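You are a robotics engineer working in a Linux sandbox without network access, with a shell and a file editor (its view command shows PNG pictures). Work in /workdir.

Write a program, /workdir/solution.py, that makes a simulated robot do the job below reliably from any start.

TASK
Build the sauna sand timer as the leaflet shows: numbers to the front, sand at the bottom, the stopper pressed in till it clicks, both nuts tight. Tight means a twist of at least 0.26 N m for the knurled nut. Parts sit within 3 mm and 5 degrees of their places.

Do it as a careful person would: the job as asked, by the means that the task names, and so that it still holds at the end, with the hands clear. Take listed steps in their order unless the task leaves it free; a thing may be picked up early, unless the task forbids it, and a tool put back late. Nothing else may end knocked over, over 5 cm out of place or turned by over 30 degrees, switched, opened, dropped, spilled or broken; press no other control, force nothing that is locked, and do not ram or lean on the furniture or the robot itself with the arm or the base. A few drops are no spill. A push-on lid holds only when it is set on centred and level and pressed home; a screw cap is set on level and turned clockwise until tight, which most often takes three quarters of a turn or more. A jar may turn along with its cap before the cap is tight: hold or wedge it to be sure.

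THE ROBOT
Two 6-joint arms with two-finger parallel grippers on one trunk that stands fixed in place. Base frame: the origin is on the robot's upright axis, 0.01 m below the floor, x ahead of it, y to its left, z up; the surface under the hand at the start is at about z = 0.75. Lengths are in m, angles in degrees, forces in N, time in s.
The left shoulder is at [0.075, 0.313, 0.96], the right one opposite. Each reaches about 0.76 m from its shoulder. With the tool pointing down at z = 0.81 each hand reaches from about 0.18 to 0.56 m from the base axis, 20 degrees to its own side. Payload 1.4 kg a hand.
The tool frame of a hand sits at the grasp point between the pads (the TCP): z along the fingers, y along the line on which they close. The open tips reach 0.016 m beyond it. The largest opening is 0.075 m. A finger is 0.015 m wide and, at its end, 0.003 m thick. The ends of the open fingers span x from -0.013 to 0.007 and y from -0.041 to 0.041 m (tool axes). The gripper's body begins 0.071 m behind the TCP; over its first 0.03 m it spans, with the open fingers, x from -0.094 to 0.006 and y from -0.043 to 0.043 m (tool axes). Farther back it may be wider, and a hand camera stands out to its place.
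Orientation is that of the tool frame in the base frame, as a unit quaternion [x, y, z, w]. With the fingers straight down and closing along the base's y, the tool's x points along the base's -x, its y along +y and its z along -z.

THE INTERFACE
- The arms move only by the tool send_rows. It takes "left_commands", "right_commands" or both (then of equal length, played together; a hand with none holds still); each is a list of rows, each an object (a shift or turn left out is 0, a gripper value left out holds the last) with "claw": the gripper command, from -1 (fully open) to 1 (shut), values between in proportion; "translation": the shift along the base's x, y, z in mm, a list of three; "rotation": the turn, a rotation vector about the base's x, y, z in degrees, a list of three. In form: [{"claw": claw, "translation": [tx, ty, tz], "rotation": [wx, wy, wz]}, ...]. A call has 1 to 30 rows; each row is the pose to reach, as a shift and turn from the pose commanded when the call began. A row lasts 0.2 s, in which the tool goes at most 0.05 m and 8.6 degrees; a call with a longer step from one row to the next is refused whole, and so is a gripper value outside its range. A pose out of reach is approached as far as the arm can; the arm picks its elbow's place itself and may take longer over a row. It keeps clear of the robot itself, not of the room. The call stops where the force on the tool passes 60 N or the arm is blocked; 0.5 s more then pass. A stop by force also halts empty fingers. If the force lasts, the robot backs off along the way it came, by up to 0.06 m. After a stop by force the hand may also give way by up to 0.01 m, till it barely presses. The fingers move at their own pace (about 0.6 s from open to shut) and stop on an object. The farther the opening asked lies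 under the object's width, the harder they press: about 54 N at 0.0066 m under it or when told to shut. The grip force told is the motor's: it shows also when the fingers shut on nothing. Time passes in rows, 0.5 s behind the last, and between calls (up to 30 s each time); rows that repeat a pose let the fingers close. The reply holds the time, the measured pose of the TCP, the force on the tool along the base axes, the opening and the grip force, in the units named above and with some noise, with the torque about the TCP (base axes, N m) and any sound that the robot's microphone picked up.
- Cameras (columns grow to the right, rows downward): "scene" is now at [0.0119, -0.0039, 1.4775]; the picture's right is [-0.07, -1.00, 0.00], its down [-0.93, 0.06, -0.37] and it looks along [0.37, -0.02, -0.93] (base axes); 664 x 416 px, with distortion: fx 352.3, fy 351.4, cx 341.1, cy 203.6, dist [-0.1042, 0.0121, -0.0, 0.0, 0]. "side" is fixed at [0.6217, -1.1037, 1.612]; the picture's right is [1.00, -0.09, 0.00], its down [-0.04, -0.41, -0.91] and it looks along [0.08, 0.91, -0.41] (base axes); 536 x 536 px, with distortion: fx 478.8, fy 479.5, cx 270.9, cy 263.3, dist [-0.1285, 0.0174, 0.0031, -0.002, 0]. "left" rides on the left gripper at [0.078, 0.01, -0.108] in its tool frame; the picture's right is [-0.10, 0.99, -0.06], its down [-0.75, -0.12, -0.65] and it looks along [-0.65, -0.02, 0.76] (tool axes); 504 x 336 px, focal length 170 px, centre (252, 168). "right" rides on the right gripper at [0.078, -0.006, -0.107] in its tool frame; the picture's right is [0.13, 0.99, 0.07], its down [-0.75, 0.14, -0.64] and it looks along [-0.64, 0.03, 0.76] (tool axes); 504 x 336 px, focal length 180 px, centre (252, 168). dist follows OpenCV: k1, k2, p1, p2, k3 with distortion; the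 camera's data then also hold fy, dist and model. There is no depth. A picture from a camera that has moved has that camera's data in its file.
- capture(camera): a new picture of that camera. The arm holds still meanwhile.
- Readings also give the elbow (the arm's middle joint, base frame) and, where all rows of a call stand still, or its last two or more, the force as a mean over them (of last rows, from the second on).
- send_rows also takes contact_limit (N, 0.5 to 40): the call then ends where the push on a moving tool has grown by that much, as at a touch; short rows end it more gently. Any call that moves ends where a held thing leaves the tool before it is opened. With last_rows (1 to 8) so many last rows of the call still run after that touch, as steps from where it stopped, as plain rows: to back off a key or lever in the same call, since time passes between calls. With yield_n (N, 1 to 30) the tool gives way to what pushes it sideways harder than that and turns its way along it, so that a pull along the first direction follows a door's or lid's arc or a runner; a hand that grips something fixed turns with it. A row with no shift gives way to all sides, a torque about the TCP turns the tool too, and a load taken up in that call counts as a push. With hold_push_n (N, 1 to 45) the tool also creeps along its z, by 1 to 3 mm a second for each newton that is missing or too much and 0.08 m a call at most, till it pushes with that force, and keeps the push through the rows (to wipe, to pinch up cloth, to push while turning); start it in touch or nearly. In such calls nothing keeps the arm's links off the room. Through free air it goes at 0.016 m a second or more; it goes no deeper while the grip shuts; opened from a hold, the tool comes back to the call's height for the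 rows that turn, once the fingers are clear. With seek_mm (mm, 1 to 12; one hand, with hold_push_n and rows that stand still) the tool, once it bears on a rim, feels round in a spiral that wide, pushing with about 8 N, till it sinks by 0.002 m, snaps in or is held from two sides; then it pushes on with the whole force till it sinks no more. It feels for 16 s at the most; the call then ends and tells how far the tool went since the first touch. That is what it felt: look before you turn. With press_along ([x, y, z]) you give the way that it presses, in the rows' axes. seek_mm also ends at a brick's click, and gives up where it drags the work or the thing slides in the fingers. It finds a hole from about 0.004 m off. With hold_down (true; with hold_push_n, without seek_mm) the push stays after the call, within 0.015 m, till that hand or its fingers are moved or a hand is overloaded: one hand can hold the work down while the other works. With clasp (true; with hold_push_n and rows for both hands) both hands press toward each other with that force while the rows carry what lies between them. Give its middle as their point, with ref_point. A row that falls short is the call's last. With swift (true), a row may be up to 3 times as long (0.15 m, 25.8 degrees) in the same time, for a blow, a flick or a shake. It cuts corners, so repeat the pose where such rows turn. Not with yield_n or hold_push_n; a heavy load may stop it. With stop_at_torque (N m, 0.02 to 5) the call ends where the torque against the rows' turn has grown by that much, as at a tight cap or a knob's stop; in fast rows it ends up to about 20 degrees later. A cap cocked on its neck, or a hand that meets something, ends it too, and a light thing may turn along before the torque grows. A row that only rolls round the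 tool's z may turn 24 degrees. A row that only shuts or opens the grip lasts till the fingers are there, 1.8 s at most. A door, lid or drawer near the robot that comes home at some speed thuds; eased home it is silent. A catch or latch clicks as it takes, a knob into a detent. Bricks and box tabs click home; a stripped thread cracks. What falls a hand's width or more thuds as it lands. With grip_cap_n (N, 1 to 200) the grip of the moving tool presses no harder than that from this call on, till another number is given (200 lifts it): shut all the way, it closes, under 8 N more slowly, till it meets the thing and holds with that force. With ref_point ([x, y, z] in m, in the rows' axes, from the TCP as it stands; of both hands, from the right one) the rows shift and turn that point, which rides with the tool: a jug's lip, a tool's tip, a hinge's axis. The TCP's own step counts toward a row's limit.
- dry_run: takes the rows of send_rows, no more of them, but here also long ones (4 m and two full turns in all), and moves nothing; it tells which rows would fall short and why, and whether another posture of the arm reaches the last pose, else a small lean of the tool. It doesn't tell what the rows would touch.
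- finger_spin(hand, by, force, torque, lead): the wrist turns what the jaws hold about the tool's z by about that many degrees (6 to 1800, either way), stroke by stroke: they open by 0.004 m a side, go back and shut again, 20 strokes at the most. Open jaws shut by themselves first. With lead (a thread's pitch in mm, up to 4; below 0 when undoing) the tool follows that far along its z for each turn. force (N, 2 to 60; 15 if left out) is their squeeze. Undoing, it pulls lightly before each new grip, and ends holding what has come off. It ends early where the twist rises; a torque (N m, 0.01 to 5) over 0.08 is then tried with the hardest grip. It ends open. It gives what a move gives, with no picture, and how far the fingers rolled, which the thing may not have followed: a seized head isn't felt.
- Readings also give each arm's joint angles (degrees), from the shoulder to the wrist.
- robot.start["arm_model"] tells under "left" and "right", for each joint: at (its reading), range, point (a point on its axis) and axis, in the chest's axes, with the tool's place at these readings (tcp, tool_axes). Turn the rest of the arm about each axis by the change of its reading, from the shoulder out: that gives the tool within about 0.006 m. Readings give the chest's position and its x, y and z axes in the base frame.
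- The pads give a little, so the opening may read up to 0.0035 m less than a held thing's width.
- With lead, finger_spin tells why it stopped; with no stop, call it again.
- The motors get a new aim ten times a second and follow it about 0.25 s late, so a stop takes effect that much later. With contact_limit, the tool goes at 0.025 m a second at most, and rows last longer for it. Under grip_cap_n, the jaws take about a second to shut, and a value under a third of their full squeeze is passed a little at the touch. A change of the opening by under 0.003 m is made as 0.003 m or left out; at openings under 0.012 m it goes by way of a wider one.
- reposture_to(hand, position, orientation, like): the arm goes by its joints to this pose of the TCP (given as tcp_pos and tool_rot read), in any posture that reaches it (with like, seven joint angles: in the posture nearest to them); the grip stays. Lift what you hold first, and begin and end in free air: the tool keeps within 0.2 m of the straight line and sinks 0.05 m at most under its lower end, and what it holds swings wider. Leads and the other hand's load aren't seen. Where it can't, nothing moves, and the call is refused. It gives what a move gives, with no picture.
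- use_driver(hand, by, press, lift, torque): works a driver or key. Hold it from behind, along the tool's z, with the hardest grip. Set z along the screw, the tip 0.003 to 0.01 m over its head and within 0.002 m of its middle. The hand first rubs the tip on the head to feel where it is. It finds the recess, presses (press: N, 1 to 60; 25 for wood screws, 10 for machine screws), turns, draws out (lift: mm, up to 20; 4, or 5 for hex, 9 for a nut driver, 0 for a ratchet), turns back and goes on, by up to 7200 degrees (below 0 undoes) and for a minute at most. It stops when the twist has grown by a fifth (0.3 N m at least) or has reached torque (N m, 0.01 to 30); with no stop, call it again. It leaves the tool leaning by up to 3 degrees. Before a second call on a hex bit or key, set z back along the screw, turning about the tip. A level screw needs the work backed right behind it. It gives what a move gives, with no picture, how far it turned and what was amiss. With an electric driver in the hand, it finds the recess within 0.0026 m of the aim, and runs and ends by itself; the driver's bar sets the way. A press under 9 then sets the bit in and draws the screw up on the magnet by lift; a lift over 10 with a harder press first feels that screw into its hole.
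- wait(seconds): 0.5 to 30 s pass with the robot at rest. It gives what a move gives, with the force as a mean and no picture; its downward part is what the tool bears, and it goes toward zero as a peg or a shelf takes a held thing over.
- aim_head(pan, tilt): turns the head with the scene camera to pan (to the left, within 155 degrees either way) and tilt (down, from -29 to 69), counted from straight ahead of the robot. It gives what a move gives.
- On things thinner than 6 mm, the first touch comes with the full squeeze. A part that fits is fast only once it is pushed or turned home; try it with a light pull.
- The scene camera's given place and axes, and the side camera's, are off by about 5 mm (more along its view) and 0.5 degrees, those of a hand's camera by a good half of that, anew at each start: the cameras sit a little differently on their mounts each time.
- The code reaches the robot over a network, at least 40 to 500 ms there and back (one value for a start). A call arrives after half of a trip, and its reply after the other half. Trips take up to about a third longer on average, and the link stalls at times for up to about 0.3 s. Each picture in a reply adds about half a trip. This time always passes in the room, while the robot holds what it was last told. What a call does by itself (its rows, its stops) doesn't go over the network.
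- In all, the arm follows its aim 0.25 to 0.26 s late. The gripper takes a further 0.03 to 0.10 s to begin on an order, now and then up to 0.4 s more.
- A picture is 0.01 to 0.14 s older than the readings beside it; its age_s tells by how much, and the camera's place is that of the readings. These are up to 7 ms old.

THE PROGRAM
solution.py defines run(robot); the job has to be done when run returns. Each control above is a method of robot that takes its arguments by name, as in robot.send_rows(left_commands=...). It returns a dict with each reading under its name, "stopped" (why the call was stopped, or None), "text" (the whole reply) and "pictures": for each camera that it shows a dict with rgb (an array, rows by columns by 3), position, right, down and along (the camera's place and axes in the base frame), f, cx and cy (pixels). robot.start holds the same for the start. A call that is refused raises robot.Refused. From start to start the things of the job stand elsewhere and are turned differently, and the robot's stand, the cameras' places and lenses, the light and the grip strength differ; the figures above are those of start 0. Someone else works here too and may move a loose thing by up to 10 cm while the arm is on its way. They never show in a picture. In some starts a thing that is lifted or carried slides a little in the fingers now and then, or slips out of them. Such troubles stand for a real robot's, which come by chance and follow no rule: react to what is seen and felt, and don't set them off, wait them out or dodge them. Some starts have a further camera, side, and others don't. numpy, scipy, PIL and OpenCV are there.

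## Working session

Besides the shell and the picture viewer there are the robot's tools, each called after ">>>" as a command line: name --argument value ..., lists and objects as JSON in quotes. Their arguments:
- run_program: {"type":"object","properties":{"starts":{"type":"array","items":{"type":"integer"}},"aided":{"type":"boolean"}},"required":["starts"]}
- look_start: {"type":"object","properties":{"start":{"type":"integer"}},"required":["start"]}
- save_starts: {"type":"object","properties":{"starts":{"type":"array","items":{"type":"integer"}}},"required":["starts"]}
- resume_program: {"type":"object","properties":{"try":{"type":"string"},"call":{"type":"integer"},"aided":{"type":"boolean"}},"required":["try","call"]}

Start 0 reads:
clock: 0.0
left_tcp_pos: [0.2399, 0.4899, 0.9853]
left_tool_rot: [-0.001, 1.0, 0.008, -0.001]
left_ft_force: [0.1, -0.3, 0.5]
left_ft_torque: [0.0, -0.01, 0.04]
left_gripper_width: 0.0751
left_finger_force: 0.0
left_joint angles: [-39.9, 4.2, 0.0, 99.1, 76.2, 90.8, -39.7]
left_elbow: [0.09, 0.325, 1.2231]
right_tcp_pos: [0.2829, -0.4342, 0.9841]
right_tool_rot: [0.002, 1.0, -0.006, -0.001]
right_ft_force: [-0.1, 0.4, -0.2]
right_ft_torque: [-0.03, 0.0, -0.02]
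right_gripper_width: 0.0751
right_finger_force: 0.2
right_joint angles: [-26.3, 5.6, 0.0, 97.8, 76.4, 90.7, -26.2]
right_elbow: [0.1011, -0.3198, 1.223]
chest position: [0.0001, -0.0, 0.9599]
chest axes: [[1.0, 0.0, 0.0], [0.0, 1.0, 0.0], [0.0, 0.0, 1.0]]
head pan, tilt: [-3.8, 68.2]
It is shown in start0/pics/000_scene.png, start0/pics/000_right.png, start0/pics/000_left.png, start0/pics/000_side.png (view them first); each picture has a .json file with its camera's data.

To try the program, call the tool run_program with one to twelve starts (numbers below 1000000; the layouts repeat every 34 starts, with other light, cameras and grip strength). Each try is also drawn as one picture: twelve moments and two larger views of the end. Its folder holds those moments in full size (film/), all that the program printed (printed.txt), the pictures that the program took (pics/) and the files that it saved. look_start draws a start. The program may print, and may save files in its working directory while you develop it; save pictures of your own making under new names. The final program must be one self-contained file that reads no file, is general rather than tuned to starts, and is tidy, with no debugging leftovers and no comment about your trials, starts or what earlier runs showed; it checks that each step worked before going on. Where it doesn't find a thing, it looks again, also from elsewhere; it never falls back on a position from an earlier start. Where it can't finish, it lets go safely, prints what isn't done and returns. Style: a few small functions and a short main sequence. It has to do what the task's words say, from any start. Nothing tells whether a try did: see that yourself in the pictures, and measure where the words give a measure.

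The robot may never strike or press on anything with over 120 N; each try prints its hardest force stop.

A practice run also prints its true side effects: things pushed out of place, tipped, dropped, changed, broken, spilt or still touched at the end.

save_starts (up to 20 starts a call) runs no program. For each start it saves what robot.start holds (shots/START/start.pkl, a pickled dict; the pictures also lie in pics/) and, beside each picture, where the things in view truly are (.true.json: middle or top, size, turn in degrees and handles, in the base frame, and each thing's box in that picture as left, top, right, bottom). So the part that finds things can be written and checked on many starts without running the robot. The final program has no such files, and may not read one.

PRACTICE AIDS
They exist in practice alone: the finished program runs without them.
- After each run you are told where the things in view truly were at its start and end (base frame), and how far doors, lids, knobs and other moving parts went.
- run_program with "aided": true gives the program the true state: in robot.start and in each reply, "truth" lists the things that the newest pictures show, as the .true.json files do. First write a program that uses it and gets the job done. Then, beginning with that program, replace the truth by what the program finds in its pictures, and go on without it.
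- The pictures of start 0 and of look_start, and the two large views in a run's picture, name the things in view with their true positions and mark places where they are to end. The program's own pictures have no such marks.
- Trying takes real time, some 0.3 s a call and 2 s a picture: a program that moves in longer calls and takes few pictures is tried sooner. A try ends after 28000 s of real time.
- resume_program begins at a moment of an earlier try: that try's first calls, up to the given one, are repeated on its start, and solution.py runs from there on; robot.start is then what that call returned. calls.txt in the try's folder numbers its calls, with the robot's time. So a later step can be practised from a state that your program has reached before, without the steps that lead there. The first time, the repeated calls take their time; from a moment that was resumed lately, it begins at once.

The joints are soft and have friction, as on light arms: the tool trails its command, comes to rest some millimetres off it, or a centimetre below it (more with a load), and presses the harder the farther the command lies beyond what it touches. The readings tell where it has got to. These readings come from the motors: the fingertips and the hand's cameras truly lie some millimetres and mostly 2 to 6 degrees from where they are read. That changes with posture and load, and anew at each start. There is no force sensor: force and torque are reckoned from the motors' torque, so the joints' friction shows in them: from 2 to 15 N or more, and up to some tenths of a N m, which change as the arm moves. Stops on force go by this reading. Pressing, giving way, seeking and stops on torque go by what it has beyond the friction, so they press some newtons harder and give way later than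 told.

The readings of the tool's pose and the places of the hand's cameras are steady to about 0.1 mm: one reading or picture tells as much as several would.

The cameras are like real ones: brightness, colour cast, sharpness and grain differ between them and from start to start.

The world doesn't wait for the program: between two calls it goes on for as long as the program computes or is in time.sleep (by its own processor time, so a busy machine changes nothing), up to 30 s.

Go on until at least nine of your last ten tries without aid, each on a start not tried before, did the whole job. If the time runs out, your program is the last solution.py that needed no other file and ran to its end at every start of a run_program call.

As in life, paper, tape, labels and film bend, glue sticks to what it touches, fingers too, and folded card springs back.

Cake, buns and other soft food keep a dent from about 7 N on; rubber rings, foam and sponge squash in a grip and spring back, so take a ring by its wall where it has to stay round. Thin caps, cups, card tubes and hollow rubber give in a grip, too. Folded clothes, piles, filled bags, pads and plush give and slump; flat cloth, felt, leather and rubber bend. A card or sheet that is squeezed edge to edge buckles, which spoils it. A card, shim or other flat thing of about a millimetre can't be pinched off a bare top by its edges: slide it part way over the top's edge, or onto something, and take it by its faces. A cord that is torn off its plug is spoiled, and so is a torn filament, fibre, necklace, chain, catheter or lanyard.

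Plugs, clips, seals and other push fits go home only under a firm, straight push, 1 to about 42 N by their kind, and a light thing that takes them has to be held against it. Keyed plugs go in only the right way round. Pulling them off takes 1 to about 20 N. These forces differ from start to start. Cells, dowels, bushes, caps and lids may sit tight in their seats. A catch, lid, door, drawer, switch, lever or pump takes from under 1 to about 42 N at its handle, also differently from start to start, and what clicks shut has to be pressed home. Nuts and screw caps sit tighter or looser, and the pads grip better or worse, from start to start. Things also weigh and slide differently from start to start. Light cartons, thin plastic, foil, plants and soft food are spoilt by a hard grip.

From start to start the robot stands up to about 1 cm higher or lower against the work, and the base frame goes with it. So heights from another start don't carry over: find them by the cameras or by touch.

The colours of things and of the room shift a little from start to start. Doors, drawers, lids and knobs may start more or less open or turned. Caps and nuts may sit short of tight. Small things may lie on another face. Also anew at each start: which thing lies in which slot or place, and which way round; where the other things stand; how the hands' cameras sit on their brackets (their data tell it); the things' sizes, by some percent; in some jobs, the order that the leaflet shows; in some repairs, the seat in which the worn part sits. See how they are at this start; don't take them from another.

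```bash
cd /workdir; ls -laR . | head -50; for f in start0/pics/*.json; do echo $f; cat $f; echo; done; nproc; free -g; python3 -V
```

```text
.:
total 16
drwxr-xr-x  4 agent agent 4096 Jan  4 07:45 .
drwxr-xr-x 22 root  root  4096 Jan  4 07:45 ..
drwxr-xr-x  2 agent agent 4096 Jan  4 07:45 pics
drwxr-xr-x  3 agent agent 4096 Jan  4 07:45 start0

./pics:
total 8
drwxr-xr-x 2 agent agent 4096 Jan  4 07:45 .
drwxr-xr-x 4 agent agent 4096 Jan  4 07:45 ..

./start0:
total 12
drwxr-xr-x 3 agent agent 4096 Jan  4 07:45 .
drwxr-xr-x 4 agent agent 4096 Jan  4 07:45 ..
drwxr-xr-x 2 agent agent 4096 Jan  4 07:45 pics

./start0/pics:
total 1436
drwxr-xr-x 2 agent agent   4096 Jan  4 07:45 .
drwxr-xr-x 3 agent agent   4096 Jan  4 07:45 ..
-rw-r--r-- 1 agent agent    197 Jan  1  1970 000_left.json
-rw-r--r-- 1 agent agent 268420 Jan  1  1970 000_left.png
-rw-r--r-- 1 agent agent    200 Jan  1  1970 000_right.json
-rw-r--r-- 1 agent agent 258532 Jan  1  1970 000_right.png
-rw-r--r-- 1 agent agent    273 Jan  1  1970 000_scene.json
-rw-r--r-- 1 agent agent 455208 Jan  1  1970 000_scene.png
-rw-r--r-- 1 agent agent    273 Jan  1  1970 000_side.json
-rw-r--r-- 1 agent agent 452556 Jan  1  1970 000_side.png
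start0/pics/000_left.json
{"position": [0.1629, 0.4989, 1.0931], "right": [0.1009, 0.9924, 0.0713], "down": [0.7559, -0.123, 0.643], "along": [0.6468, -0.0111, -0.7626], "f": 169.7, "cx": 252.0, "cy": 168.0, "age_s": 0.089}
start0/pics/000_right.json
{"position": [0.2054, -0.4406, 1.0916], "right": [-0.1226, 0.9893, -0.0794], "down": [0.7564, 0.1449, 0.6378], "along": [0.6425, 0.0181, -0.7661], "f": 179.5, "cx": 252.0, "cy": 168.0, "age_s": 0.087}
start0/pics/000_scene.json
{"position": [0.0119, -0.0039, 1.4775], "right": [-0.0667, -0.9978, 0.0], "down": [-0.9261, 0.0619, -0.3721], "along": [0.3712, -0.0248, -0.9282], "f": 352.3, "cx": 341.1, "cy": 203.6, "fy": 351.4, "dist": [-0.1042, 0.0121, -0.0, 0.0, 0], "model": "radial", "age_s": 0.089}
start0/pics/000_side.json
{"position": [0.6217, -1.1037, 1.612], "right": [0.9962, -0.0874, 0.0], "down": [-0.036, -0.4103, -0.9112], "along": [0.0797, 0.9077, -0.4119], "f": 478.8, "cx": 270.9, "cy": 263.3, "fy": 479.5, "dist": [-0.1285, 0.0174, 0.0031, -0.002, 0], "model": "radial", "age_s": 0.1}
2
               total        used        free      shared  buff/cache   available
Mem:               3           0           3           0           0           3
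Swap:              0           0           0
Python 3.13.15
```

View /workdir/start0/pics/000_scene.png

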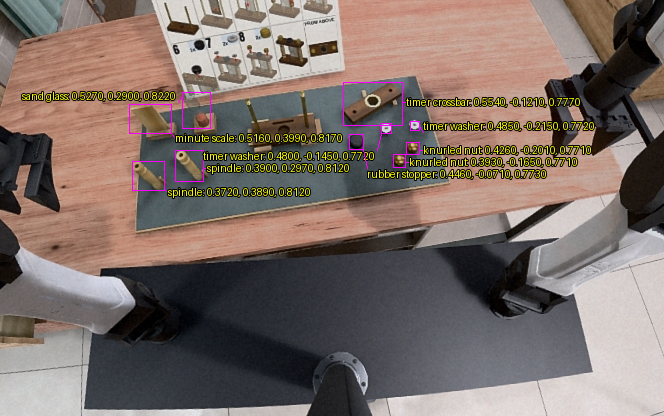

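View /workdir/start0/pics/000_right.png

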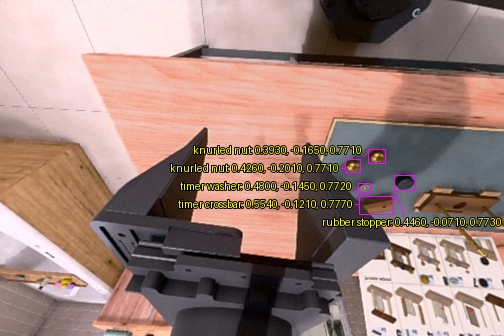

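View /workdir/start0/pics/000_left.png

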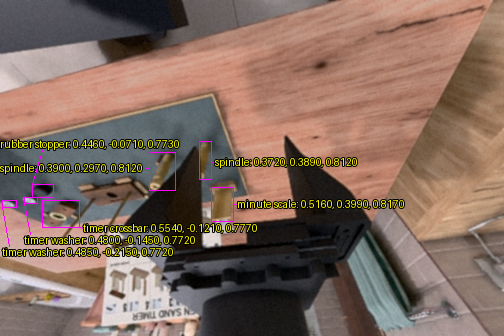

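View /workdir/start0/pics/000_side.png

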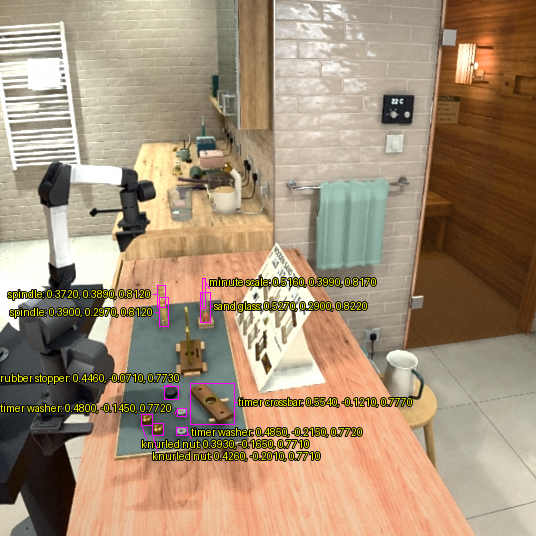

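>>> save_starts --starts '[0,1,2,3,4,5,6,7,8,9,10,11,12,13,14,15,16,17,18,19]'

```text
shots/0: start.pkl, pics/000_scene.true.json, pics/000_right.true.json, pics/000_left.true.json, pics/000_side.true.json
shots/1: start.pkl, pics/000_scene.true.json, pics/000_right.true.json, pics/000_left.true.json, pics/000_side.true.json
shots/2: start.pkl, pics/000_scene.true.json, pics/000_right.true.json, pics/000_left.true.json, pics/000_side.true.json
shots/3: start.pkl, pics/000_scene.true.json, pics/000_right.true.json, pics/000_left.true.json, pics/000_side.true.json
shots/4: start.pkl, pics/000_scene.true.json, pics/000_right.true.json, pics/000_left.true.json, pics/000_side.true.json
shots/5: start.pkl, pics/000_scene.true.json, pics/000_right.true.json, pics/000_left.true.json, pics/000_side.true.json
shots/6: start.pkl, pics/000_scene.true.json, pics/000_right.true.json, pics/000_left.true.json, pics/000_side.true.json
shots/7: start.pkl, pics/000_scene.true.json, pics/000_right.true.json, pics/000_left.true.json, pics/000_side.true.json
shots/8: start.pkl, pics/000_scene.true.json, pics/000_right.true.json, pics/000_left.true.json, pics/000_side.true.json
shots/9: start.pkl, pics/000_scene.true.json, pics/000_right.true.json, pics/000_left.true.json, pics/000_side.true.json
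shots/10: start.pkl, pics/000_scene.true.json, pics/000_right.true.json, pics/000_left.true.json, pics/000_side.true.json
shots/11: start.pkl, pics/000_scene.true.json, pics/000_right.true.json, pics/000_left.true.json, pics/000_side.true.json
shots/12: start.pkl, pics/000_scene.true.json, pics/000_right.true.json, pics/000_left.true.json, pics/000_side.true.json
shots/13: start.pkl, pics/000_scene.true.json, pics/000_right.true.json, pics/000_left.true.json, pics/000_side.true.json
shots/14: start.pkl, pics/000_scene.true.json, pics/000_right.true.json, pics/000_left.true.json, pics/000_side.true.json
shots/15: start.pkl, pics/000_scene.true.json, pics/000_right.true.json, pics/000_left.true.json, pics/000_side.true.json
shots/16: start.pkl, pics/000_scene.true.json, pics/000_right.true.json, pics/000_left.true.json, pics/000_side.true.json
shots/17: start.pkl, pics/000_scene.true.json, pics/000_right.true.json, pics/000_left.true.json, pics/000_side.true.json
shots/18: start.pkl, pics/000_scene.true.json, pics/000_right.true.json, pics/000_left.true.json, pics/000_side.true.json
shots/19: start.pkl, pics/000_scene.true.json, pics/000_right.true.json, pics/000_left.true.json, pics/000_side.true.json
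```

```bash
cd /workdir; ls -R shots | head -40; cat shots/0/pics/*scene*.true.json; pip list 2>/dev/null
```

```text
shots:
0
1
10
11
12
13
14
15
16
17
18
19
2
3
4
5
6
7
8
9

shots/0:
pics
start.pkl

shots/0/pics:
000_left.json
000_left.png
000_left.true.json
000_right.json
000_right.png
000_right.true.json
000_scene.json
000_scene.png
000_scene.true.json
000_side.json
000_side.png
000_side.true.json

{"time_s": 0.0, "things": [{"name": "minute scale", "centre": [0.516, 0.399, 0.817], "size": [0.05, 0.005, 0.106], "yaw": 96.0, "tilt": 0, "foot_top_z": [0.764, 0.869], "box": [129, 104, 171, 133]}, {"name": "sand glass", "centre": [0.527, 0.29, 0.822], "size": [0.026, 0.026, 0.116], "yaw": -26.0, "tilt": 0, "foot_top_z": [0.764, 0.879], "box": [182, 92, 210, 128]}, {"name": "spindle", "centre": [0.372, 0.389, 0.812], "size": [0.021, 0.021, 0.1], "yaw": -75.0, "tilt": 0, "foot_top_z": [0.762, 0.861], "box": [132, 161, 164, 190]}, {"name": "spindle", "centre": [0.39, 0.297, 0.812], "size": [0.021, 0.021, 0.1], "yaw": -106.0, "tilt": 0, "foot_top_z": [0.762, 0.861], "box": [175, 150, 203, 181]}, {"name": "timer crossbar", "centre": [0.554, -0.121, 0.777], "size": [0.15, 0.044, 0.014], "yaw": -58.0, "tilt": 0, "foot_top_z": [0.77, 0.784], "box": [343, 82, 402, 125]}, {"name": "timer washer", "centre": [0.48, -0.145, 0.772], "size": [0.022, 0.022, 0.004], "yaw": -99.0, "tilt": 0, "foot_top_z": [0.77, 0.774], "box": [381, 123, 391, 133]}, {"name": "timer washer", "centre": [0.485, -0.215, 0.772], "size": [0.022, 0.022, 0.004], "yaw": 71.0, "tilt": 0, "foot_top_z": [0.77, 0.774], "box": [410, 121, 419, 130]}, {"name": "rubber stopper", "centre": [0.446, -0.071, 0.773], "size": [0.034, 0.034, 0.023], "yaw": -52.0, "tilt": 0, "foot_top_z": [0.762, 0.785], "box": [349, 134, 363,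 149]}, {"name": "knurled nut", "centre": [0.393, -0.165, 0.771], "size": [0.026, 0.026, 0.018], "yaw": 88.0, "tilt": 0, "foot_top_z": [0.762, 0.78], "box": [393, 154, 405, 167]}, {"name": "knurled nut", "centre": [0.426, -0.201, 0.771], "size": [0.026, 0.026, 0.018], "yaw": -58.0, "tilt": 0, "foot_top_z": [0.762, 0.78], "box": [406, 142, 419, 154]}]}
```

View /workdir/pics/a.png

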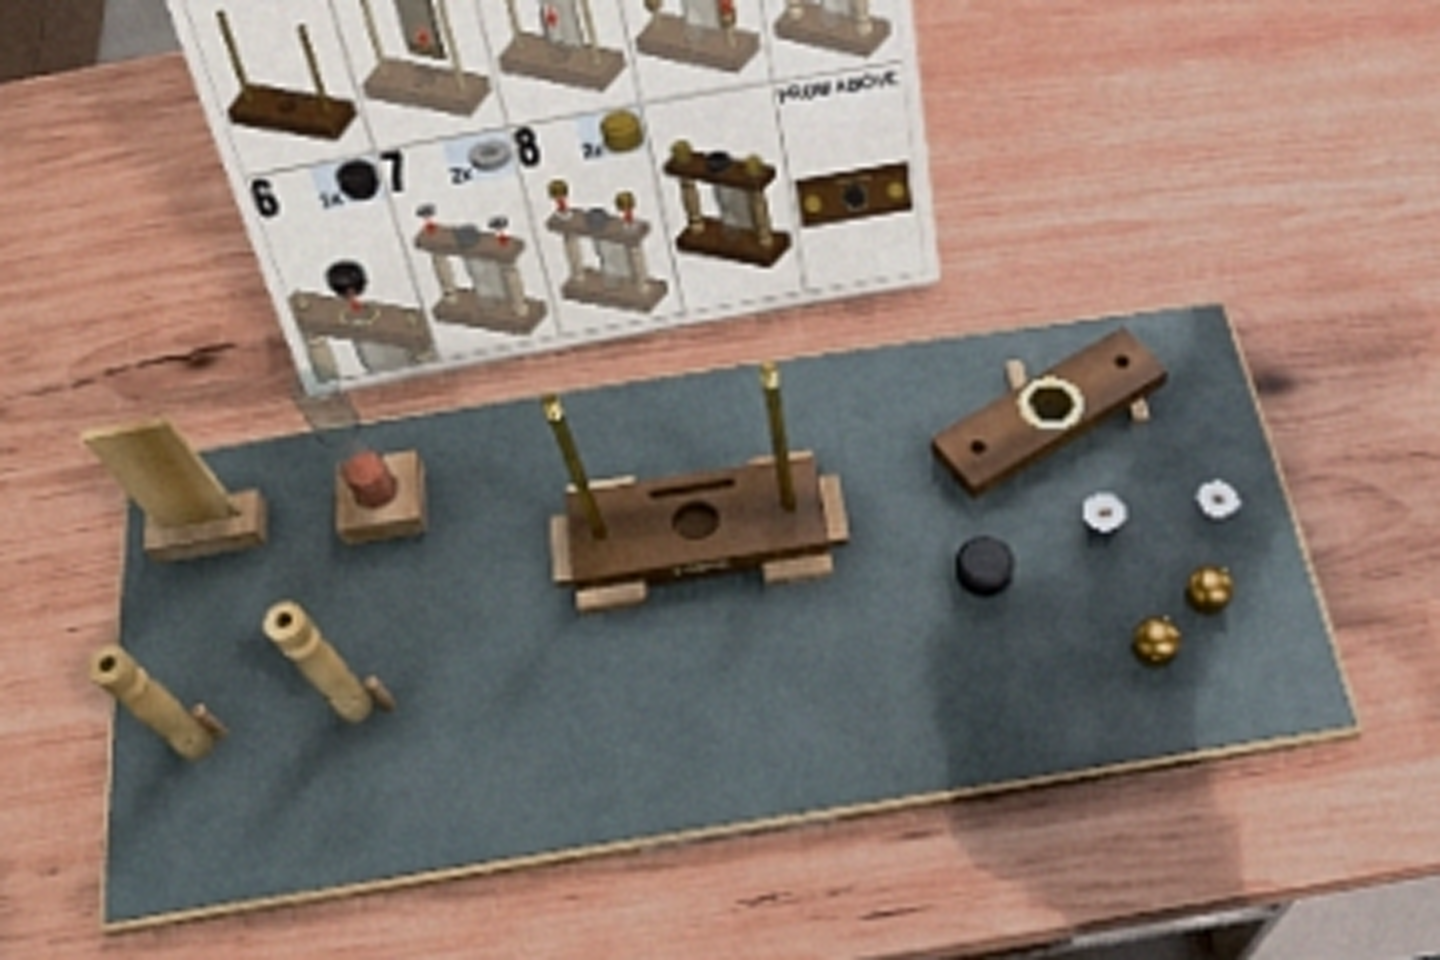

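View /workdir/pics/m0.png

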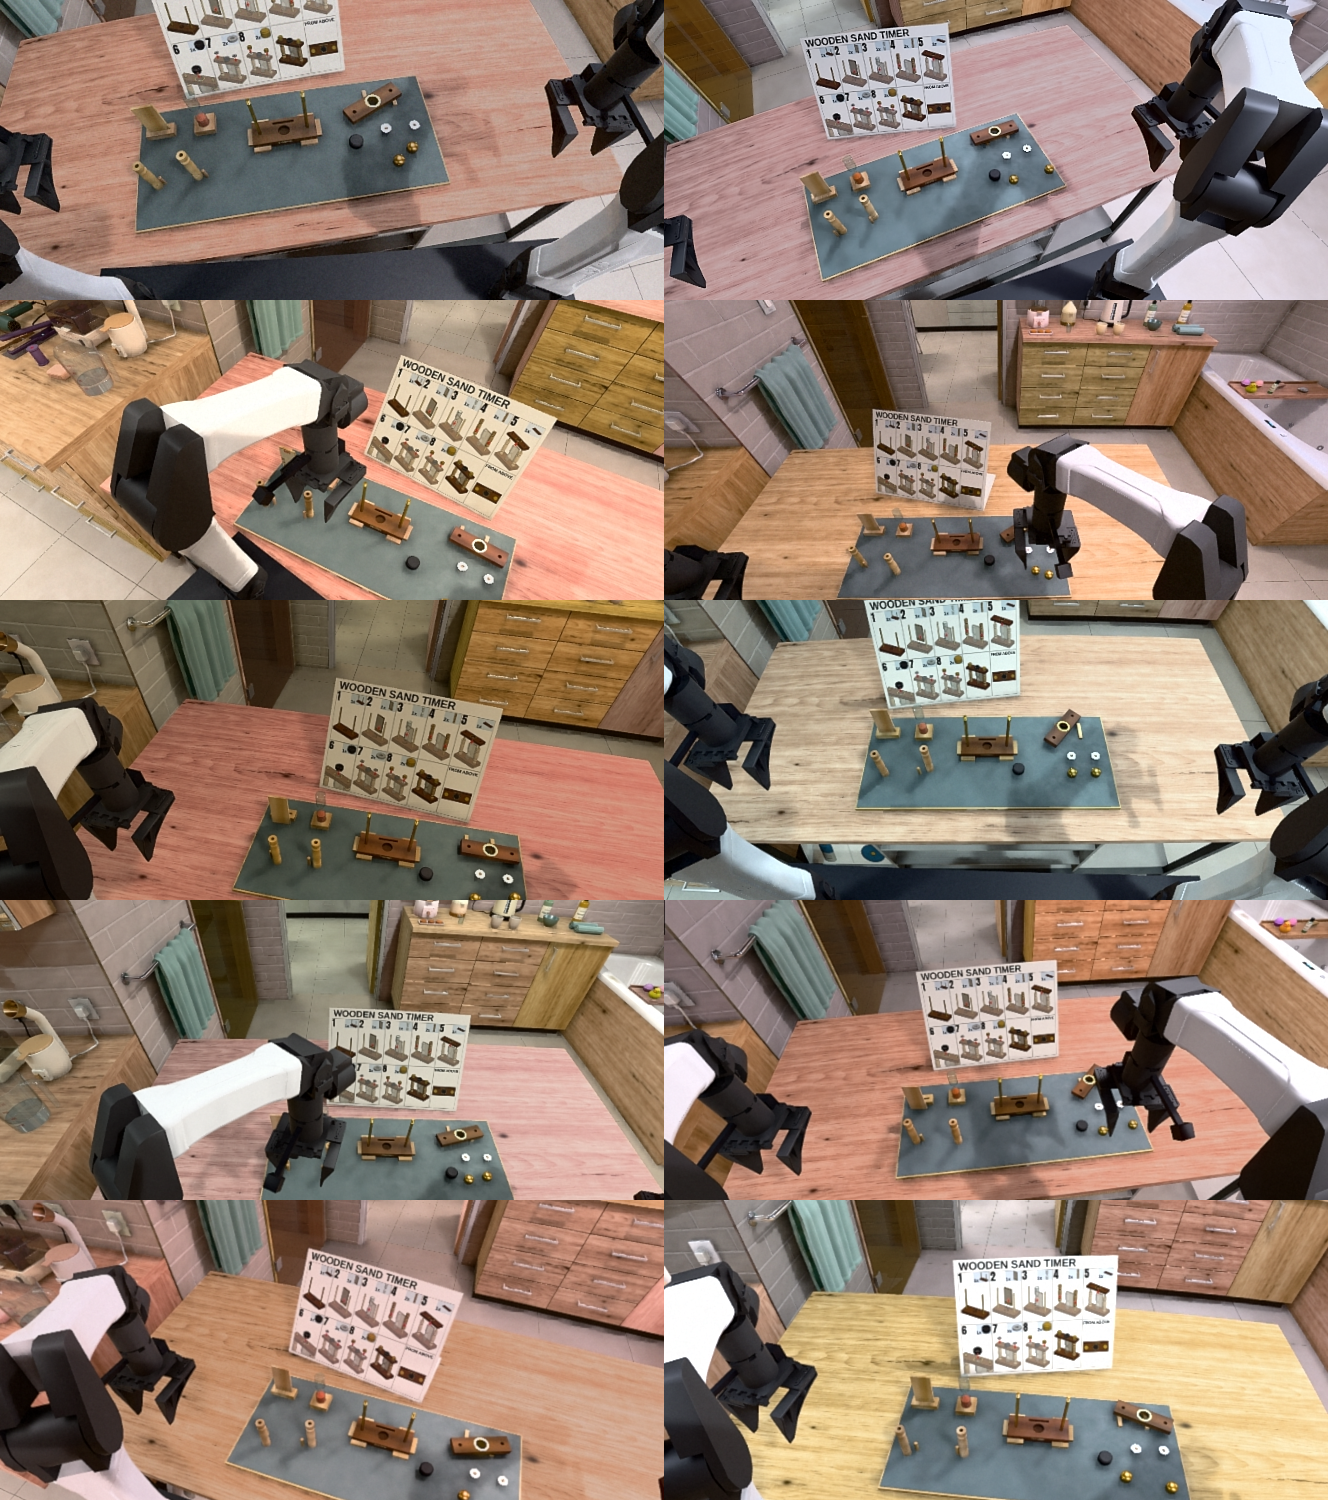

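>>> save_starts --starts '[20,21,22,23,24,25,26,27,28,29,30,31,32,33,34,35]'

```text
shots/20: start.pkl, pics/000_scene.true.json, pics/000_right.true.json, pics/000_left.true.json, pics/000_side.true.json
shots/21: start.pkl, pics/000_scene.true.json, pics/000_right.true.json, pics/000_left.true.json, pics/000_side.true.json
shots/22: start.pkl, pics/000_scene.true.json, pics/000_right.true.json, pics/000_left.true.json, pics/000_side.true.json
shots/23: start.pkl, pics/000_scene.true.json, pics/000_right.true.json, pics/000_left.true.json, pics/000_side.true.json
shots/24: start.pkl, pics/000_scene.true.json, pics/000_right.true.json, pics/000_left.true.json, pics/000_side.true.json
shots/25: start.pkl, pics/000_scene.true.json, pics/000_right.true.json, pics/000_left.true.json, pics/000_side.true.json
shots/26: start.pkl, pics/000_scene.true.json, pics/000_right.true.json, pics/000_left.true.json, pics/000_side.true.json
shots/27: start.pkl, pics/000_scene.true.json, pics/000_right.true.json, pics/000_left.true.json, pics/000_side.true.json
shots/28: start.pkl, pics/000_scene.true.json, pics/000_right.true.json, pics/000_left.true.json, pics/000_side.true.json
shots/29: start.pkl, pics/000_scene.true.json, pics/000_right.true.json, pics/000_left.true.json, pics/000_side.true.json
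shots/30: start.pkl, pics/000_scene.true.json, pics/000_right.true.json, pics/000_left.true.json, pics/000_side.true.json
shots/31: start.pkl, pics/000_scene.true.json, pics/000_right.true.json, pics/000_left.true.json, pics/000_side.true.json
shots/32: start.pkl, pics/000_scene.true.json, pics/000_right.true.json, pics/000_left.true.json, pics/000_side.true.json
shots/33: start.pkl, pics/000_scene.true.json, pics/000_right.true.json, pics/000_left.true.json, pics/000_side.true.json
shots/34: start.pkl, pics/000_scene.true.json, pics/000_right.true.json, pics/000_left.true.json, pics/000_side.true.json
shots/35: start.pkl, pics/000_scene.true.json, pics/000_right.true.json, pics/000_left.true.json, pics/000_side.true.json
```

```bash
cd /workdir; cat > summ.py <<'E'
import json,pickle,glob,os,numpy as np
for i in range(36):
    if not os.path.exists(f'shots/{i}'): continue
    d=pickle.load(open(f'shots/{i}/start.pkl','rb'))
    T={}
    for f in glob.glob(f'shots/{i}/pics/*.true.json'):
        for t in json.load(open(f))['things']:
            T[(t['name'],tuple(t['centre']))]=t
    print(i,d['head pan, tilt'],list(d['pictures']),d['left_tcp_pos'],d['right_tcp_pos'],d['pictures']['scene']['position'],d['pictures']['scene']['f'],d['pictures']['left']['f'],d['pictures']['right']['f'],d['chest position'])
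    if i<6 or i>33:
      for k in sorted(T): t=T[k]; print('   ',t['name'],t['centre'],t['size'],t['yaw'],t['tilt'],t['foot_top_z'])
E
python3 summ.py
```

```text
0 [-3.8, 68.2] ['scene', 'right', 'left', 'side'] [0.2399, 0.4899, 0.9853] [0.2829, -0.4342, 0.9841] [ 0.0119 -0.0039  1.4775] 352.3 169.7 179.5 [0.0001, -0.0, 0.9599]
    knurled nut [0.393, -0.165, 0.771] [0.026, 0.026, 0.018] 88.0 0 [0.762, 0.78]
    knurled nut [0.426, -0.201, 0.771] [0.026, 0.026, 0.018] -58.0 0 [0.762, 0.78]
    minute scale [0.516, 0.399, 0.817] [0.05, 0.005, 0.106] 96.0 0 [0.764, 0.869]
    rubber stopper [0.446, -0.071, 0.773] [0.034, 0.034, 0.023] -52.0 0 [0.762, 0.785]
    sand glass [0.527, 0.29, 0.822] [0.026, 0.026, 0.116] -26.0 0 [0.764, 0.879]
    spindle [0.372, 0.389, 0.812] [0.021, 0.021, 0.1] -75.0 0 [0.762, 0.861]
    spindle [0.39, 0.297, 0.812] [0.021, 0.021, 0.1] -106.0 0 [0.762, 0.861]
    timer crossbar [0.554, -0.121, 0.777] [0.15, 0.044, 0.014] -58.0 0 [0.77, 0.784]
    timer washer [0.48, -0.145, 0.772] [0.022, 0.022, 0.004] -99.0 0 [0.77, 0.774]
    timer washer [0.485, -0.215, 0.772] [0.022, 0.022, 0.004] 71.0 0 [0.77, 0.774]
1 [-18.5, 62.6] ['scene', 'right', 'left', 'side'] [0.2862, 0.4308, 1.0054] [0.2386, -0.4914, 1.0267] [ 0.0158 -0.0207  1.4835] 312.6 179.4 187.4 [-0.0, -0.0, 0.9599]
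    knurled nut [0.458, -0.275, 0.751] [0.026, 0.026, 0.018] 154.0 0 [0.742, 0.76]
    knurled nut [0.459, -0.386, 0.751] [0.026, 0.026, 0.018] 35.0 0 [0.742, 0.76]
    minute scale [0.584, 0.251, 0.796] [0.049, 0.005, 0.104] 95.0 1 [0.744, 0.848]
    rubber stopper [0.485, -0.227, 0.753] [0.033, 0.033, 0.023] -138.0 0 [0.742, 0.765]
    sand glass [0.593, 0.144, 0.801] [0.026, 0.026, 0.114] -163.0 0 [0.744, 0.858]
    spindle [0.456, 0.214, 0.791] [0.021, 0.021, 0.098] 103.0 0 [0.742, 0.84]
    spindle [0.471, 0.124, 0.791] [0.021, 0.021, 0.098] -25.0 0 [0.742, 0.84]
    timer crossbar [0.635, -0.281, 0.757] [0.147, 0.043, 0.014] -85.0 0 [0.75, 0.764]
    timer washer [0.542, -0.286, 0.752] [0.022, 0.022, 0.004] -71.0 0 [0.75, 0.754]
    timer washer [0.548, -0.353, 0.752] [0.022, 0.022, 0.004] 90.0 0 [0.75, 0.754]
2 [38.2, 57.6] ['scene', 'right', 'left', 'side'] [0.261, 0.2918, 0.9755] [0.3092, -0.3685, 0.9705] [0.01   0.044  1.4893] 322.9 161.1 167.9 [-0.0001, -0.0003, 0.96]
    knurled nut [0.345, -0.029, 0.76] [0.025, 0.025, 0.018] 109.0 0 [0.751, 0.769]
    knurled nut [0.364, -0.093, 0.76] [0.025, 0.025, 0.018] -21.0 0 [0.751, 0.769]
    minute scale [0.422, 0.519, 0.803] [0.049, 0.005, 0.103] -79.0 1 [0.751, 0.855]
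    rubber stopper [0.387, 0.086, 0.763] [0.033, 0.033, 0.022] 26.0 0 [0.751, 0.774]
    sand glass [0.464, 0.411, 0.81] [0.025, 0.025, 0.113] 4.0 0 [0.753, 0.866]
    sand timer kit board [0.412, 0.213, 0.76] [0.702, 0.312, 0.041] -80.0 0 [0.74, 0.781]
    spindle [0.296, 0.501, 0.8] [0.02, 0.02, 0.097] 12.0 0 [0.751, 0.849]
    spindle [0.345, 0.381, 0.8] [0.02, 0.02, 0.097] 168.0 0 [0.751, 0.849]
    timer base [0.443, 0.219, 0.823] [0.146, 0.06, 0.143] -80.0 0 [0.751, 0.894]
    timer crossbar [0.528, -0.027, 0.766] [0.146, 0.043, 0.014] -86.0 0 [0.759, 0.773]
    timer washer [0.456, -0.018, 0.761] [0.022, 0.022, 0.004] 104.0 0 [0.759, 0.764]
    timer washer [0.465, -0.085, 0.761] [0.022, 0.022, 0.004] 102.0 0 [0.759, 0.764]
3 [-5.0, 49.9] ['scene', 'right', 'left', 'side'] [0.2411, 0.4938, 1.0118] [0.3147, -0.1132, 0.9841] [ 0.033  -0.007   1.4995] 278.3 157.0 165.6 [0.0, 0.0001, 0.9598]
    knurled nut [0.397, -0.17, 0.768] [0.024, 0.024, 0.017] 163.0 0 [0.76, 0.776]
    knurled nut [0.414, -0.134, 0.768] [0.024, 0.024, 0.017] -28.0 0 [0.76, 0.776]
    minute scale [0.596, 0.372, 0.811] [0.046, 0.005, 0.098] 86.0 1 [0.762, 0.86]
    rubber stopper [0.456, -0.002, 0.77] [0.032, 0.032, 0.021] -92.0 0 [0.76, 0.781]
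    sand glass [0.591, 0.27, 0.815] [0.024, 0.024, 0.108] 57.0 0 [0.762, 0.869]
    sand timer kit board [0.497, 0.099, 0.768] [0.668, 0.297, 0.039] -94.0 0 [0.749, 0.788]
    spindle [0.443, 0.274, 0.806] [0.019, 0.019, 0.093] 76.0 0 [0.76, 0.852]
    spindle [0.476, 0.381, 0.806] [0.019, 0.019, 0.093] 88.0 0 [0.76, 0.852]
    timer base [0.527, 0.097, 0.828] [0.139, 0.057, 0.136] -94.0 0 [0.76, 0.896]
    timer crossbar [0.566, -0.108, 0.774] [0.139, 0.041, 0.013] -57.0 0 [0.767, 0.78]
    timer washer [0.479, -0.189, 0.769] [0.021, 0.021, 0.004] 62.0 0 [0.767, 0.771]
    timer washer [0.483, -0.122, 0.769] [0.021, 0.021, 0.004] 92.0 0 [0.767, 0.771]
4 [15.5, 49.0] ['scene', 'right', 'left', 'side'] [0.2656, 0.4633, 0.9751] [0.2629, -0.4673, 0.9795] [0.0312 0.0214 1.5008] 366.4 169.5 196.1 [0.0001, -0.0, 0.9601]
    knurled nut [0.465, -0.183, 0.76] [0.024, 0.024, 0.017] -34.0 0 [0.752, 0.769]
    knurled nut [0.49, -0.271, 0.76] [0.024, 0.024, 0.017] 74.0 0 [0.752, 0.769]
    minute scale [0.555, 0.31, 0.801] [0.046, 0.005, 0.098] 97.0 1 [0.752, 0.85]
    rubber stopper [0.496, -0.068, 0.763] [0.031, 0.031, 0.021] -61.0 0 [0.752, 0.773]
    sand glass [0.585, 0.211, 0.807] [0.024, 0.024, 0.107] 78.0 0 [0.754, 0.861]
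    spindle [0.442, 0.277, 0.798] [0.019, 0.019, 0.092] 61.0 0 [0.752, 0.844]
    spindle [0.459, 0.183, 0.798] [0.019, 0.019, 0.092] -165.0 0 [0.752, 0.844]
    timer crossbar [0.6, -0.211, 0.766] [0.139, 0.041, 0.013] 93.0 0 [0.759, 0.772]
    timer washer [0.531, -0.192, 0.761] [0.021, 0.021, 0.004] 123.0 0 [0.759, 0.764]
    timer washer [0.535, -0.256, 0.761] [0.021, 0.021, 0.004] 96.0 0 [0.759, 0.764]
5 [2.3, 63.8] ['scene', 'right', 'left', 'side'] [0.2655, 0.4581, 1.0216] [0.2579, -0.466, 0.9841] [0.0176 0.0025 1.482 ] 307.3 187.9 182.2 [0.0, 0.0001, 0.96]
    knurled nut [0.457, -0.214, 0.77] [0.025, 0.025, 0.017] 128.0 0 [0.762, 0.779]
    knurled nut [0.46, -0.279, 0.77] [0.025, 0.025, 0.017] 33.0 0 [0.762, 0.779]
    minute scale [0.58, 0.311, 0.815] [0.048, 0.005, 0.103] 92.0 1 [0.764, 0.866]
    rubber stopper [0.461, -0.068, 0.773] [0.033, 0.033, 0.022] -64.0 0 [0.762, 0.784]
    sand glass [0.583, 0.205, 0.82] [0.025, 0.025, 0.112] -49.0 0 [0.764, 0.876]
    spindle [0.444, 0.297, 0.81] [0.02, 0.02, 0.097] -104.0 0 [0.762, 0.859]
    spindle [0.462, 0.174, 0.81] [0.02, 0.02, 0.097] -155.0 0 [0.762, 0.859]
    timer crossbar [0.607, -0.2, 0.775] [0.145, 0.043, 0.014] 145.0 6 [0.762, 0.788]
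    timer washer [0.51, -0.216, 0.772] [0.022, 0.022, 0.004] 82.0 0 [0.769, 0.774]
    timer washer [0.512, -0.284, 0.772] [0.022, 0.022, 0.004] -80.0 0 [0.769, 0.774]
6 [12.2, 48.8] ['scene', 'right', 'left', 'side'] [0.3109, 0.1281, 0.982] [0.2411, -0.4799, 1.0108] [0.0327 0.017  1.5011] 314.4 176.1 157.9 [-0.0001, 0.0001, 0.96]
7 [-2.2, 54.0] ['scene', 'right', 'left', 'side'] [0.2781, 0.4418, 0.9776] [0.3238, -0.2244, 1.0095] [ 0.0292 -0.0029  1.4941] 311.0 161.4 170.4 [0.0001, -0.0001, 0.96]
8 [17.2, 54.0] ['scene', 'right', 'left', 'side'] [0.2617, 0.4612, 0.9799] [0.2647, -0.4651, 0.9797] [0.0258 0.0223 1.494 ] 342.8 193.9 186.9 [-0.0001, 0.0, 0.9598]
9 [15.2, 50.7] ['scene', 'right', 'left', 'side'] [0.2554, 0.4745, 1.0131] [0.2725, -0.4538, 1.0123] [0.0298 0.0206 1.4985] 376.6 196.5 191.9 [-0.0, 0.0002, 0.9601]
10 [4.4, 54.3] ['scene', 'right', 'left', 'side'] [0.2736, 0.4538, 1.0265] [0.2552, -0.4742, 1.018] [0.0287 0.0058 1.4937] 357.7 196.1 192.5 [-0.0002, 0.0001, 0.9599]
11 [-12.7, 68.6] ['scene', 'right', 'left', 'side'] [0.2742, 0.4465, 0.9794] [0.288, -0.1663, 1.006] [ 0.01   -0.0126  1.477 ] 332.2 164.2 185.6 [0.0001, 0.0001, 0.9601]
12 [16.3, 47.7] ['scene', 'right', 'left', 'side'] [0.2524, 0.4817, 0.9808] [0.2744, -0.4476, 1.0207] [0.0322 0.0229 1.5026] 343.4 195.9 186.7 [-0.0001, 0.0, 0.9601]
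13 [16.1, 59.3] ['scene', 'right', 'left', 'side'] [0.2767, 0.1914, 1.0266] [0.2951, -0.4144, 1.0096] [0.0205 0.0192 1.4873] 282.1 198.4 172.4 [-0.0, 0.0001, 0.96]
14 [-17.8, 60.1] ['scene', 'right', 'left', 'side'] [0.2855, 0.4289, 0.9701] [0.2359, -0.4975, 1.008] [ 0.0191 -0.021   1.4864] 362.2 195.6 193.6 [-0.0, -0.0001, 0.9601]
15 [15.1, 65.9] ['scene', 'right', 'left', 'side'] [0.2326, 0.4926, 0.9702] [0.2849, -0.4264, 0.9685] [0.013  0.0158 1.4799] 298.2 160.5 169.8 [-0.0001, 0.0001, 0.96]
16 [-10.5, 58.6] ['scene', 'right', 'left', 'side'] [0.3034, 0.3882, 0.9678] [0.2847, -0.2718, 0.9679] [ 0.0229 -0.0128  1.4882] 281.1 159.3 166.3 [-0.0001, -0.0001, 0.96]
17 [-0.3, 56.9] ['scene', 'right', 'left', 'side'] [0.2823, 0.4346, 1.0176] [0.3245, -0.2248, 0.9671] [ 2.6000e-02 -4.0000e-04  1.4903e+00] 335.1 197.6 196.0 [-0.0001, -0.0, 0.9599]
18 [-2.4, 54.4] ['scene', 'right', 'left', 'side'] [0.3003, 0.143, 0.9783] [0.3019, -0.139, 0.9769] [ 0.0287 -0.0032  1.4935] 307.2 188.9 175.7 [0.0, 0.0001, 0.9601]
19 [14.7, 60.8] ['scene', 'right', 'left', 'side'] [0.2324, 0.4913, 1.0316] [0.2873, -0.4304, 0.9699] [0.0193 0.0171 1.4856] 373.8 159.7 187.3 [0.0001, -0.0, 0.9598]
20 [5.8, 59.8] ['scene', 'right', 'left', 'side'] [0.3401, 0.1996, 0.9793] [0.2713, -0.4546, 0.9765] [0.0223 0.0069 1.4867] 347.6 176.6 166.9 [0.0002, 0.0, 0.96]
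21 [-4.3, 58.3] ['scene', 'right', 'left', 'side'] [0.3007, 0.141, 1.0201] [0.2976, -0.1488, 1.0289] [ 0.0242 -0.0052  1.4885] 303.8 182.1 170.8 [-0.0001, -0.0001, 0.9601]
22 [-1.3, 54.7] ['scene', 'right', 'left', 'side'] [0.2864, 0.4233, 0.9743] [0.2317, -0.4982, 0.9754] [ 0.0301 -0.0018  1.4907] 272.4 167.6 178.9 [0.0, 0.0, 0.9601]
23 [-28.0, 51.7] ['scene', 'right', 'left', 'side'] [0.3017, 0.3908, 0.9685] [0.2797, -0.2771, 0.9708] [ 0.0225 -0.0364  1.4972] 399.8 170.4 186.4 [-0.0003, -0.0, 0.9598]
24 [5.1, 59.2] ['scene', 'right', 'left', 'side'] [0.3045, 0.138, 0.9707] [0.308, -0.133, 0.9753] [0.0232 0.0061 1.4875] 347.1 166.7 166.6 [-0.0001, -0.0, 0.96]
25 [-15.6, 63.3] ['scene', 'right', 'left', 'side'] [0.2628, 0.4639, 0.972] [0.2635, -0.4638, 0.9716] [ 0.0159 -0.0174  1.4827] 283.5 176.9 166.3 [-0.0001, 0.0, 0.9599]
26 [-3.5, 59.8] ['scene', 'right', 'left', 'side'] [0.3618, 0.2221, 0.973] [0.3004, -0.1414, 0.9725] [ 0.0226 -0.0042  1.4868] 269.8 157.6 183.4 [0.0, 0.0001, 0.96]
27 [19.8, 60.3] ['scene', 'right', 'left', 'side'] [0.2466, 0.4831, 0.9676] [0.2781, -0.4433, 0.9674] [0.0181 0.0231 1.4862] 363.6 183.8 168.4 [0.0001, 0.0001, 0.96]
28 [-1.6, 58.2] ['scene', 'right', 'left', 'side'] [0.2803, 0.4413, 1.0119] [0.3253, -0.2224, 1.0286] [ 0.0245 -0.0021  1.4888] 353.6 162.3 182.9 [0.0001, -0.0001, 0.96]
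29 [-4.3, 66.0] ['scene', 'right', 'left', 'side'] [0.265, 0.4619, 0.9705] [0.3063, -0.1296, 0.9722] [ 0.0147 -0.0046  1.4797] 371.8 159.2 174.0 [0.0001, -0.0001, 0.9601]
30 [7.6, 58.2] ['scene', 'right', 'left', 'side'] [0.2824, 0.1752, 1.0216] [0.2912, -0.4201, 0.9751] [0.0239 0.0093 1.4887] 368.3 157.3 198.2 [-0.0001, 0.0001, 0.96]
31 [-22.5, 60.1] ['scene', 'right', 'left', 'side'] [0.2979, 0.3997, 0.9658] [0.3007, -0.2553, 0.9671] [ 0.0171 -0.0262  1.4864] 403.3 170.5 165.5 [0.0001, 0.0001, 0.9599]
32 [-4.9, 58.5] ['scene', 'right', 'left', 'side'] [0.2816, 0.4406, 0.998] [0.3022, -0.1397, 0.9737] [ 0.0239 -0.0059  1.4883] 312.9 189.4 194.9 [0.0001, 0.0001, 0.9601]
33 [0.7, 50.1] ['scene', 'right', 'left', 'side'] [0.2422, 0.4868, 0.9824] [0.2811, -0.4375, 0.9819] [3.3200e-02 1.0000e-03 1.4994e+00] 290.2 190.7 176.5 [-0.0002, 0.0, 0.9601]
34 [12.5, 65.2] ['scene', 'right', 'left', 'side'] [0.3313, 0.2137, 0.9866] [0.2826, -0.434, 0.9842] [0.0149 0.0135 1.4795] 380.6 166.2 197.2 [-0.0001, 0.0001, 0.9599]
    knurled nut [0.393, -0.165, 0.771] [0.026, 0.026, 0.018] 88.0 0 [0.762, 0.78]
    knurled nut [0.426, -0.201, 0.771] [0.026, 0.026, 0.018] -58.0 0 [0.762, 0.78]
    minute scale [0.516, 0.399, 0.817] [0.05, 0.005, 0.106] 96.0 0 [0.764, 0.869]
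    rubber stopper [0.446, -0.071, 0.773] [0.034, 0.034, 0.023] -52.0 0 [0.762, 0.785]
    sand glass [0.527, 0.29, 0.822] [0.026, 0.026, 0.116] -26.0 0 [0.764, 0.879]
    sand timer kit board [0.457, 0.093, 0.771] [0.718, 0.319, 0.042] -84.0 0 [0.75, 0.792]
    spindle [0.371, 0.391, 0.812] [0.021, 0.021, 0.1] -75.0 0 [0.762, 0.861]
    spindle [0.39, 0.297, 0.812] [0.021, 0.021, 0.1] -106.0 0 [0.762, 0.861]
    timer base [0.489, 0.096, 0.835] [0.15, 0.062, 0.146] -84.0 0 [0.762, 0.908]
    timer crossbar [0.554, -0.121, 0.777] [0.15, 0.044, 0.014] -58.0 0 [0.77, 0.784]
    timer leaflet [0.747, 0.159, 0.882] [0.42, 0.193, 0.265] -82.0 0 [0.75, 1.015]
    timer washer [0.48, -0.145, 0.772] [0.022, 0.022, 0.004] -99.0 0 [0.77, 0.774]
    timer washer [0.487, -0.215, 0.772] [0.022, 0.022, 0.004] 70.0 0 [0.77, 0.774]
35 [-6.4, 54.9] ['scene', 'right', 'left', 'side'] [0.2837, 0.4302, 0.9658] [0.238, -0.4926, 0.9658] [ 0.0278 -0.0083  1.4929] 396.6 193.8 162.8 [0.0002, 0.0001, 0.9599]
    knurled nut [0.458, -0.275, 0.751] [0.026, 0.026, 0.018] 154.0 0 [0.742, 0.76]
    knurled nut [0.459, -0.386, 0.751] [0.026, 0.026, 0.018] 35.0 0 [0.742, 0.76]
    minute scale [0.584, 0.251, 0.796] [0.049, 0.005, 0.104] 95.0 1 [0.744, 0.848]
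    rubber stopper [0.485, -0.227, 0.753] [0.033, 0.033, 0.023] -138.0 0 [0.742, 0.765]
    sand glass [0.593, 0.144, 0.801] [0.026, 0.026, 0.114] -163.0 0 [0.744, 0.858]
    spindle [0.456, 0.214, 0.791] [0.021, 0.021, 0.098] 103.0 0 [0.742, 0.84]
    spindle [0.471, 0.124, 0.791] [0.021, 0.021, 0.098] -25.0 0 [0.742, 0.84]
    timer crossbar [0.635, -0.281, 0.757] [0.147, 0.043, 0.014] -85.0 0 [0.75, 0.764]
    timer washer [0.542, -0.286, 0.752] [0.022, 0.022, 0.004] -71.0 0 [0.75, 0.754]
    timer washer [0.548, -0.353, 0.752] [0.022, 0.022, 0.004] 90.0 0 [0.75, 0.754]
```

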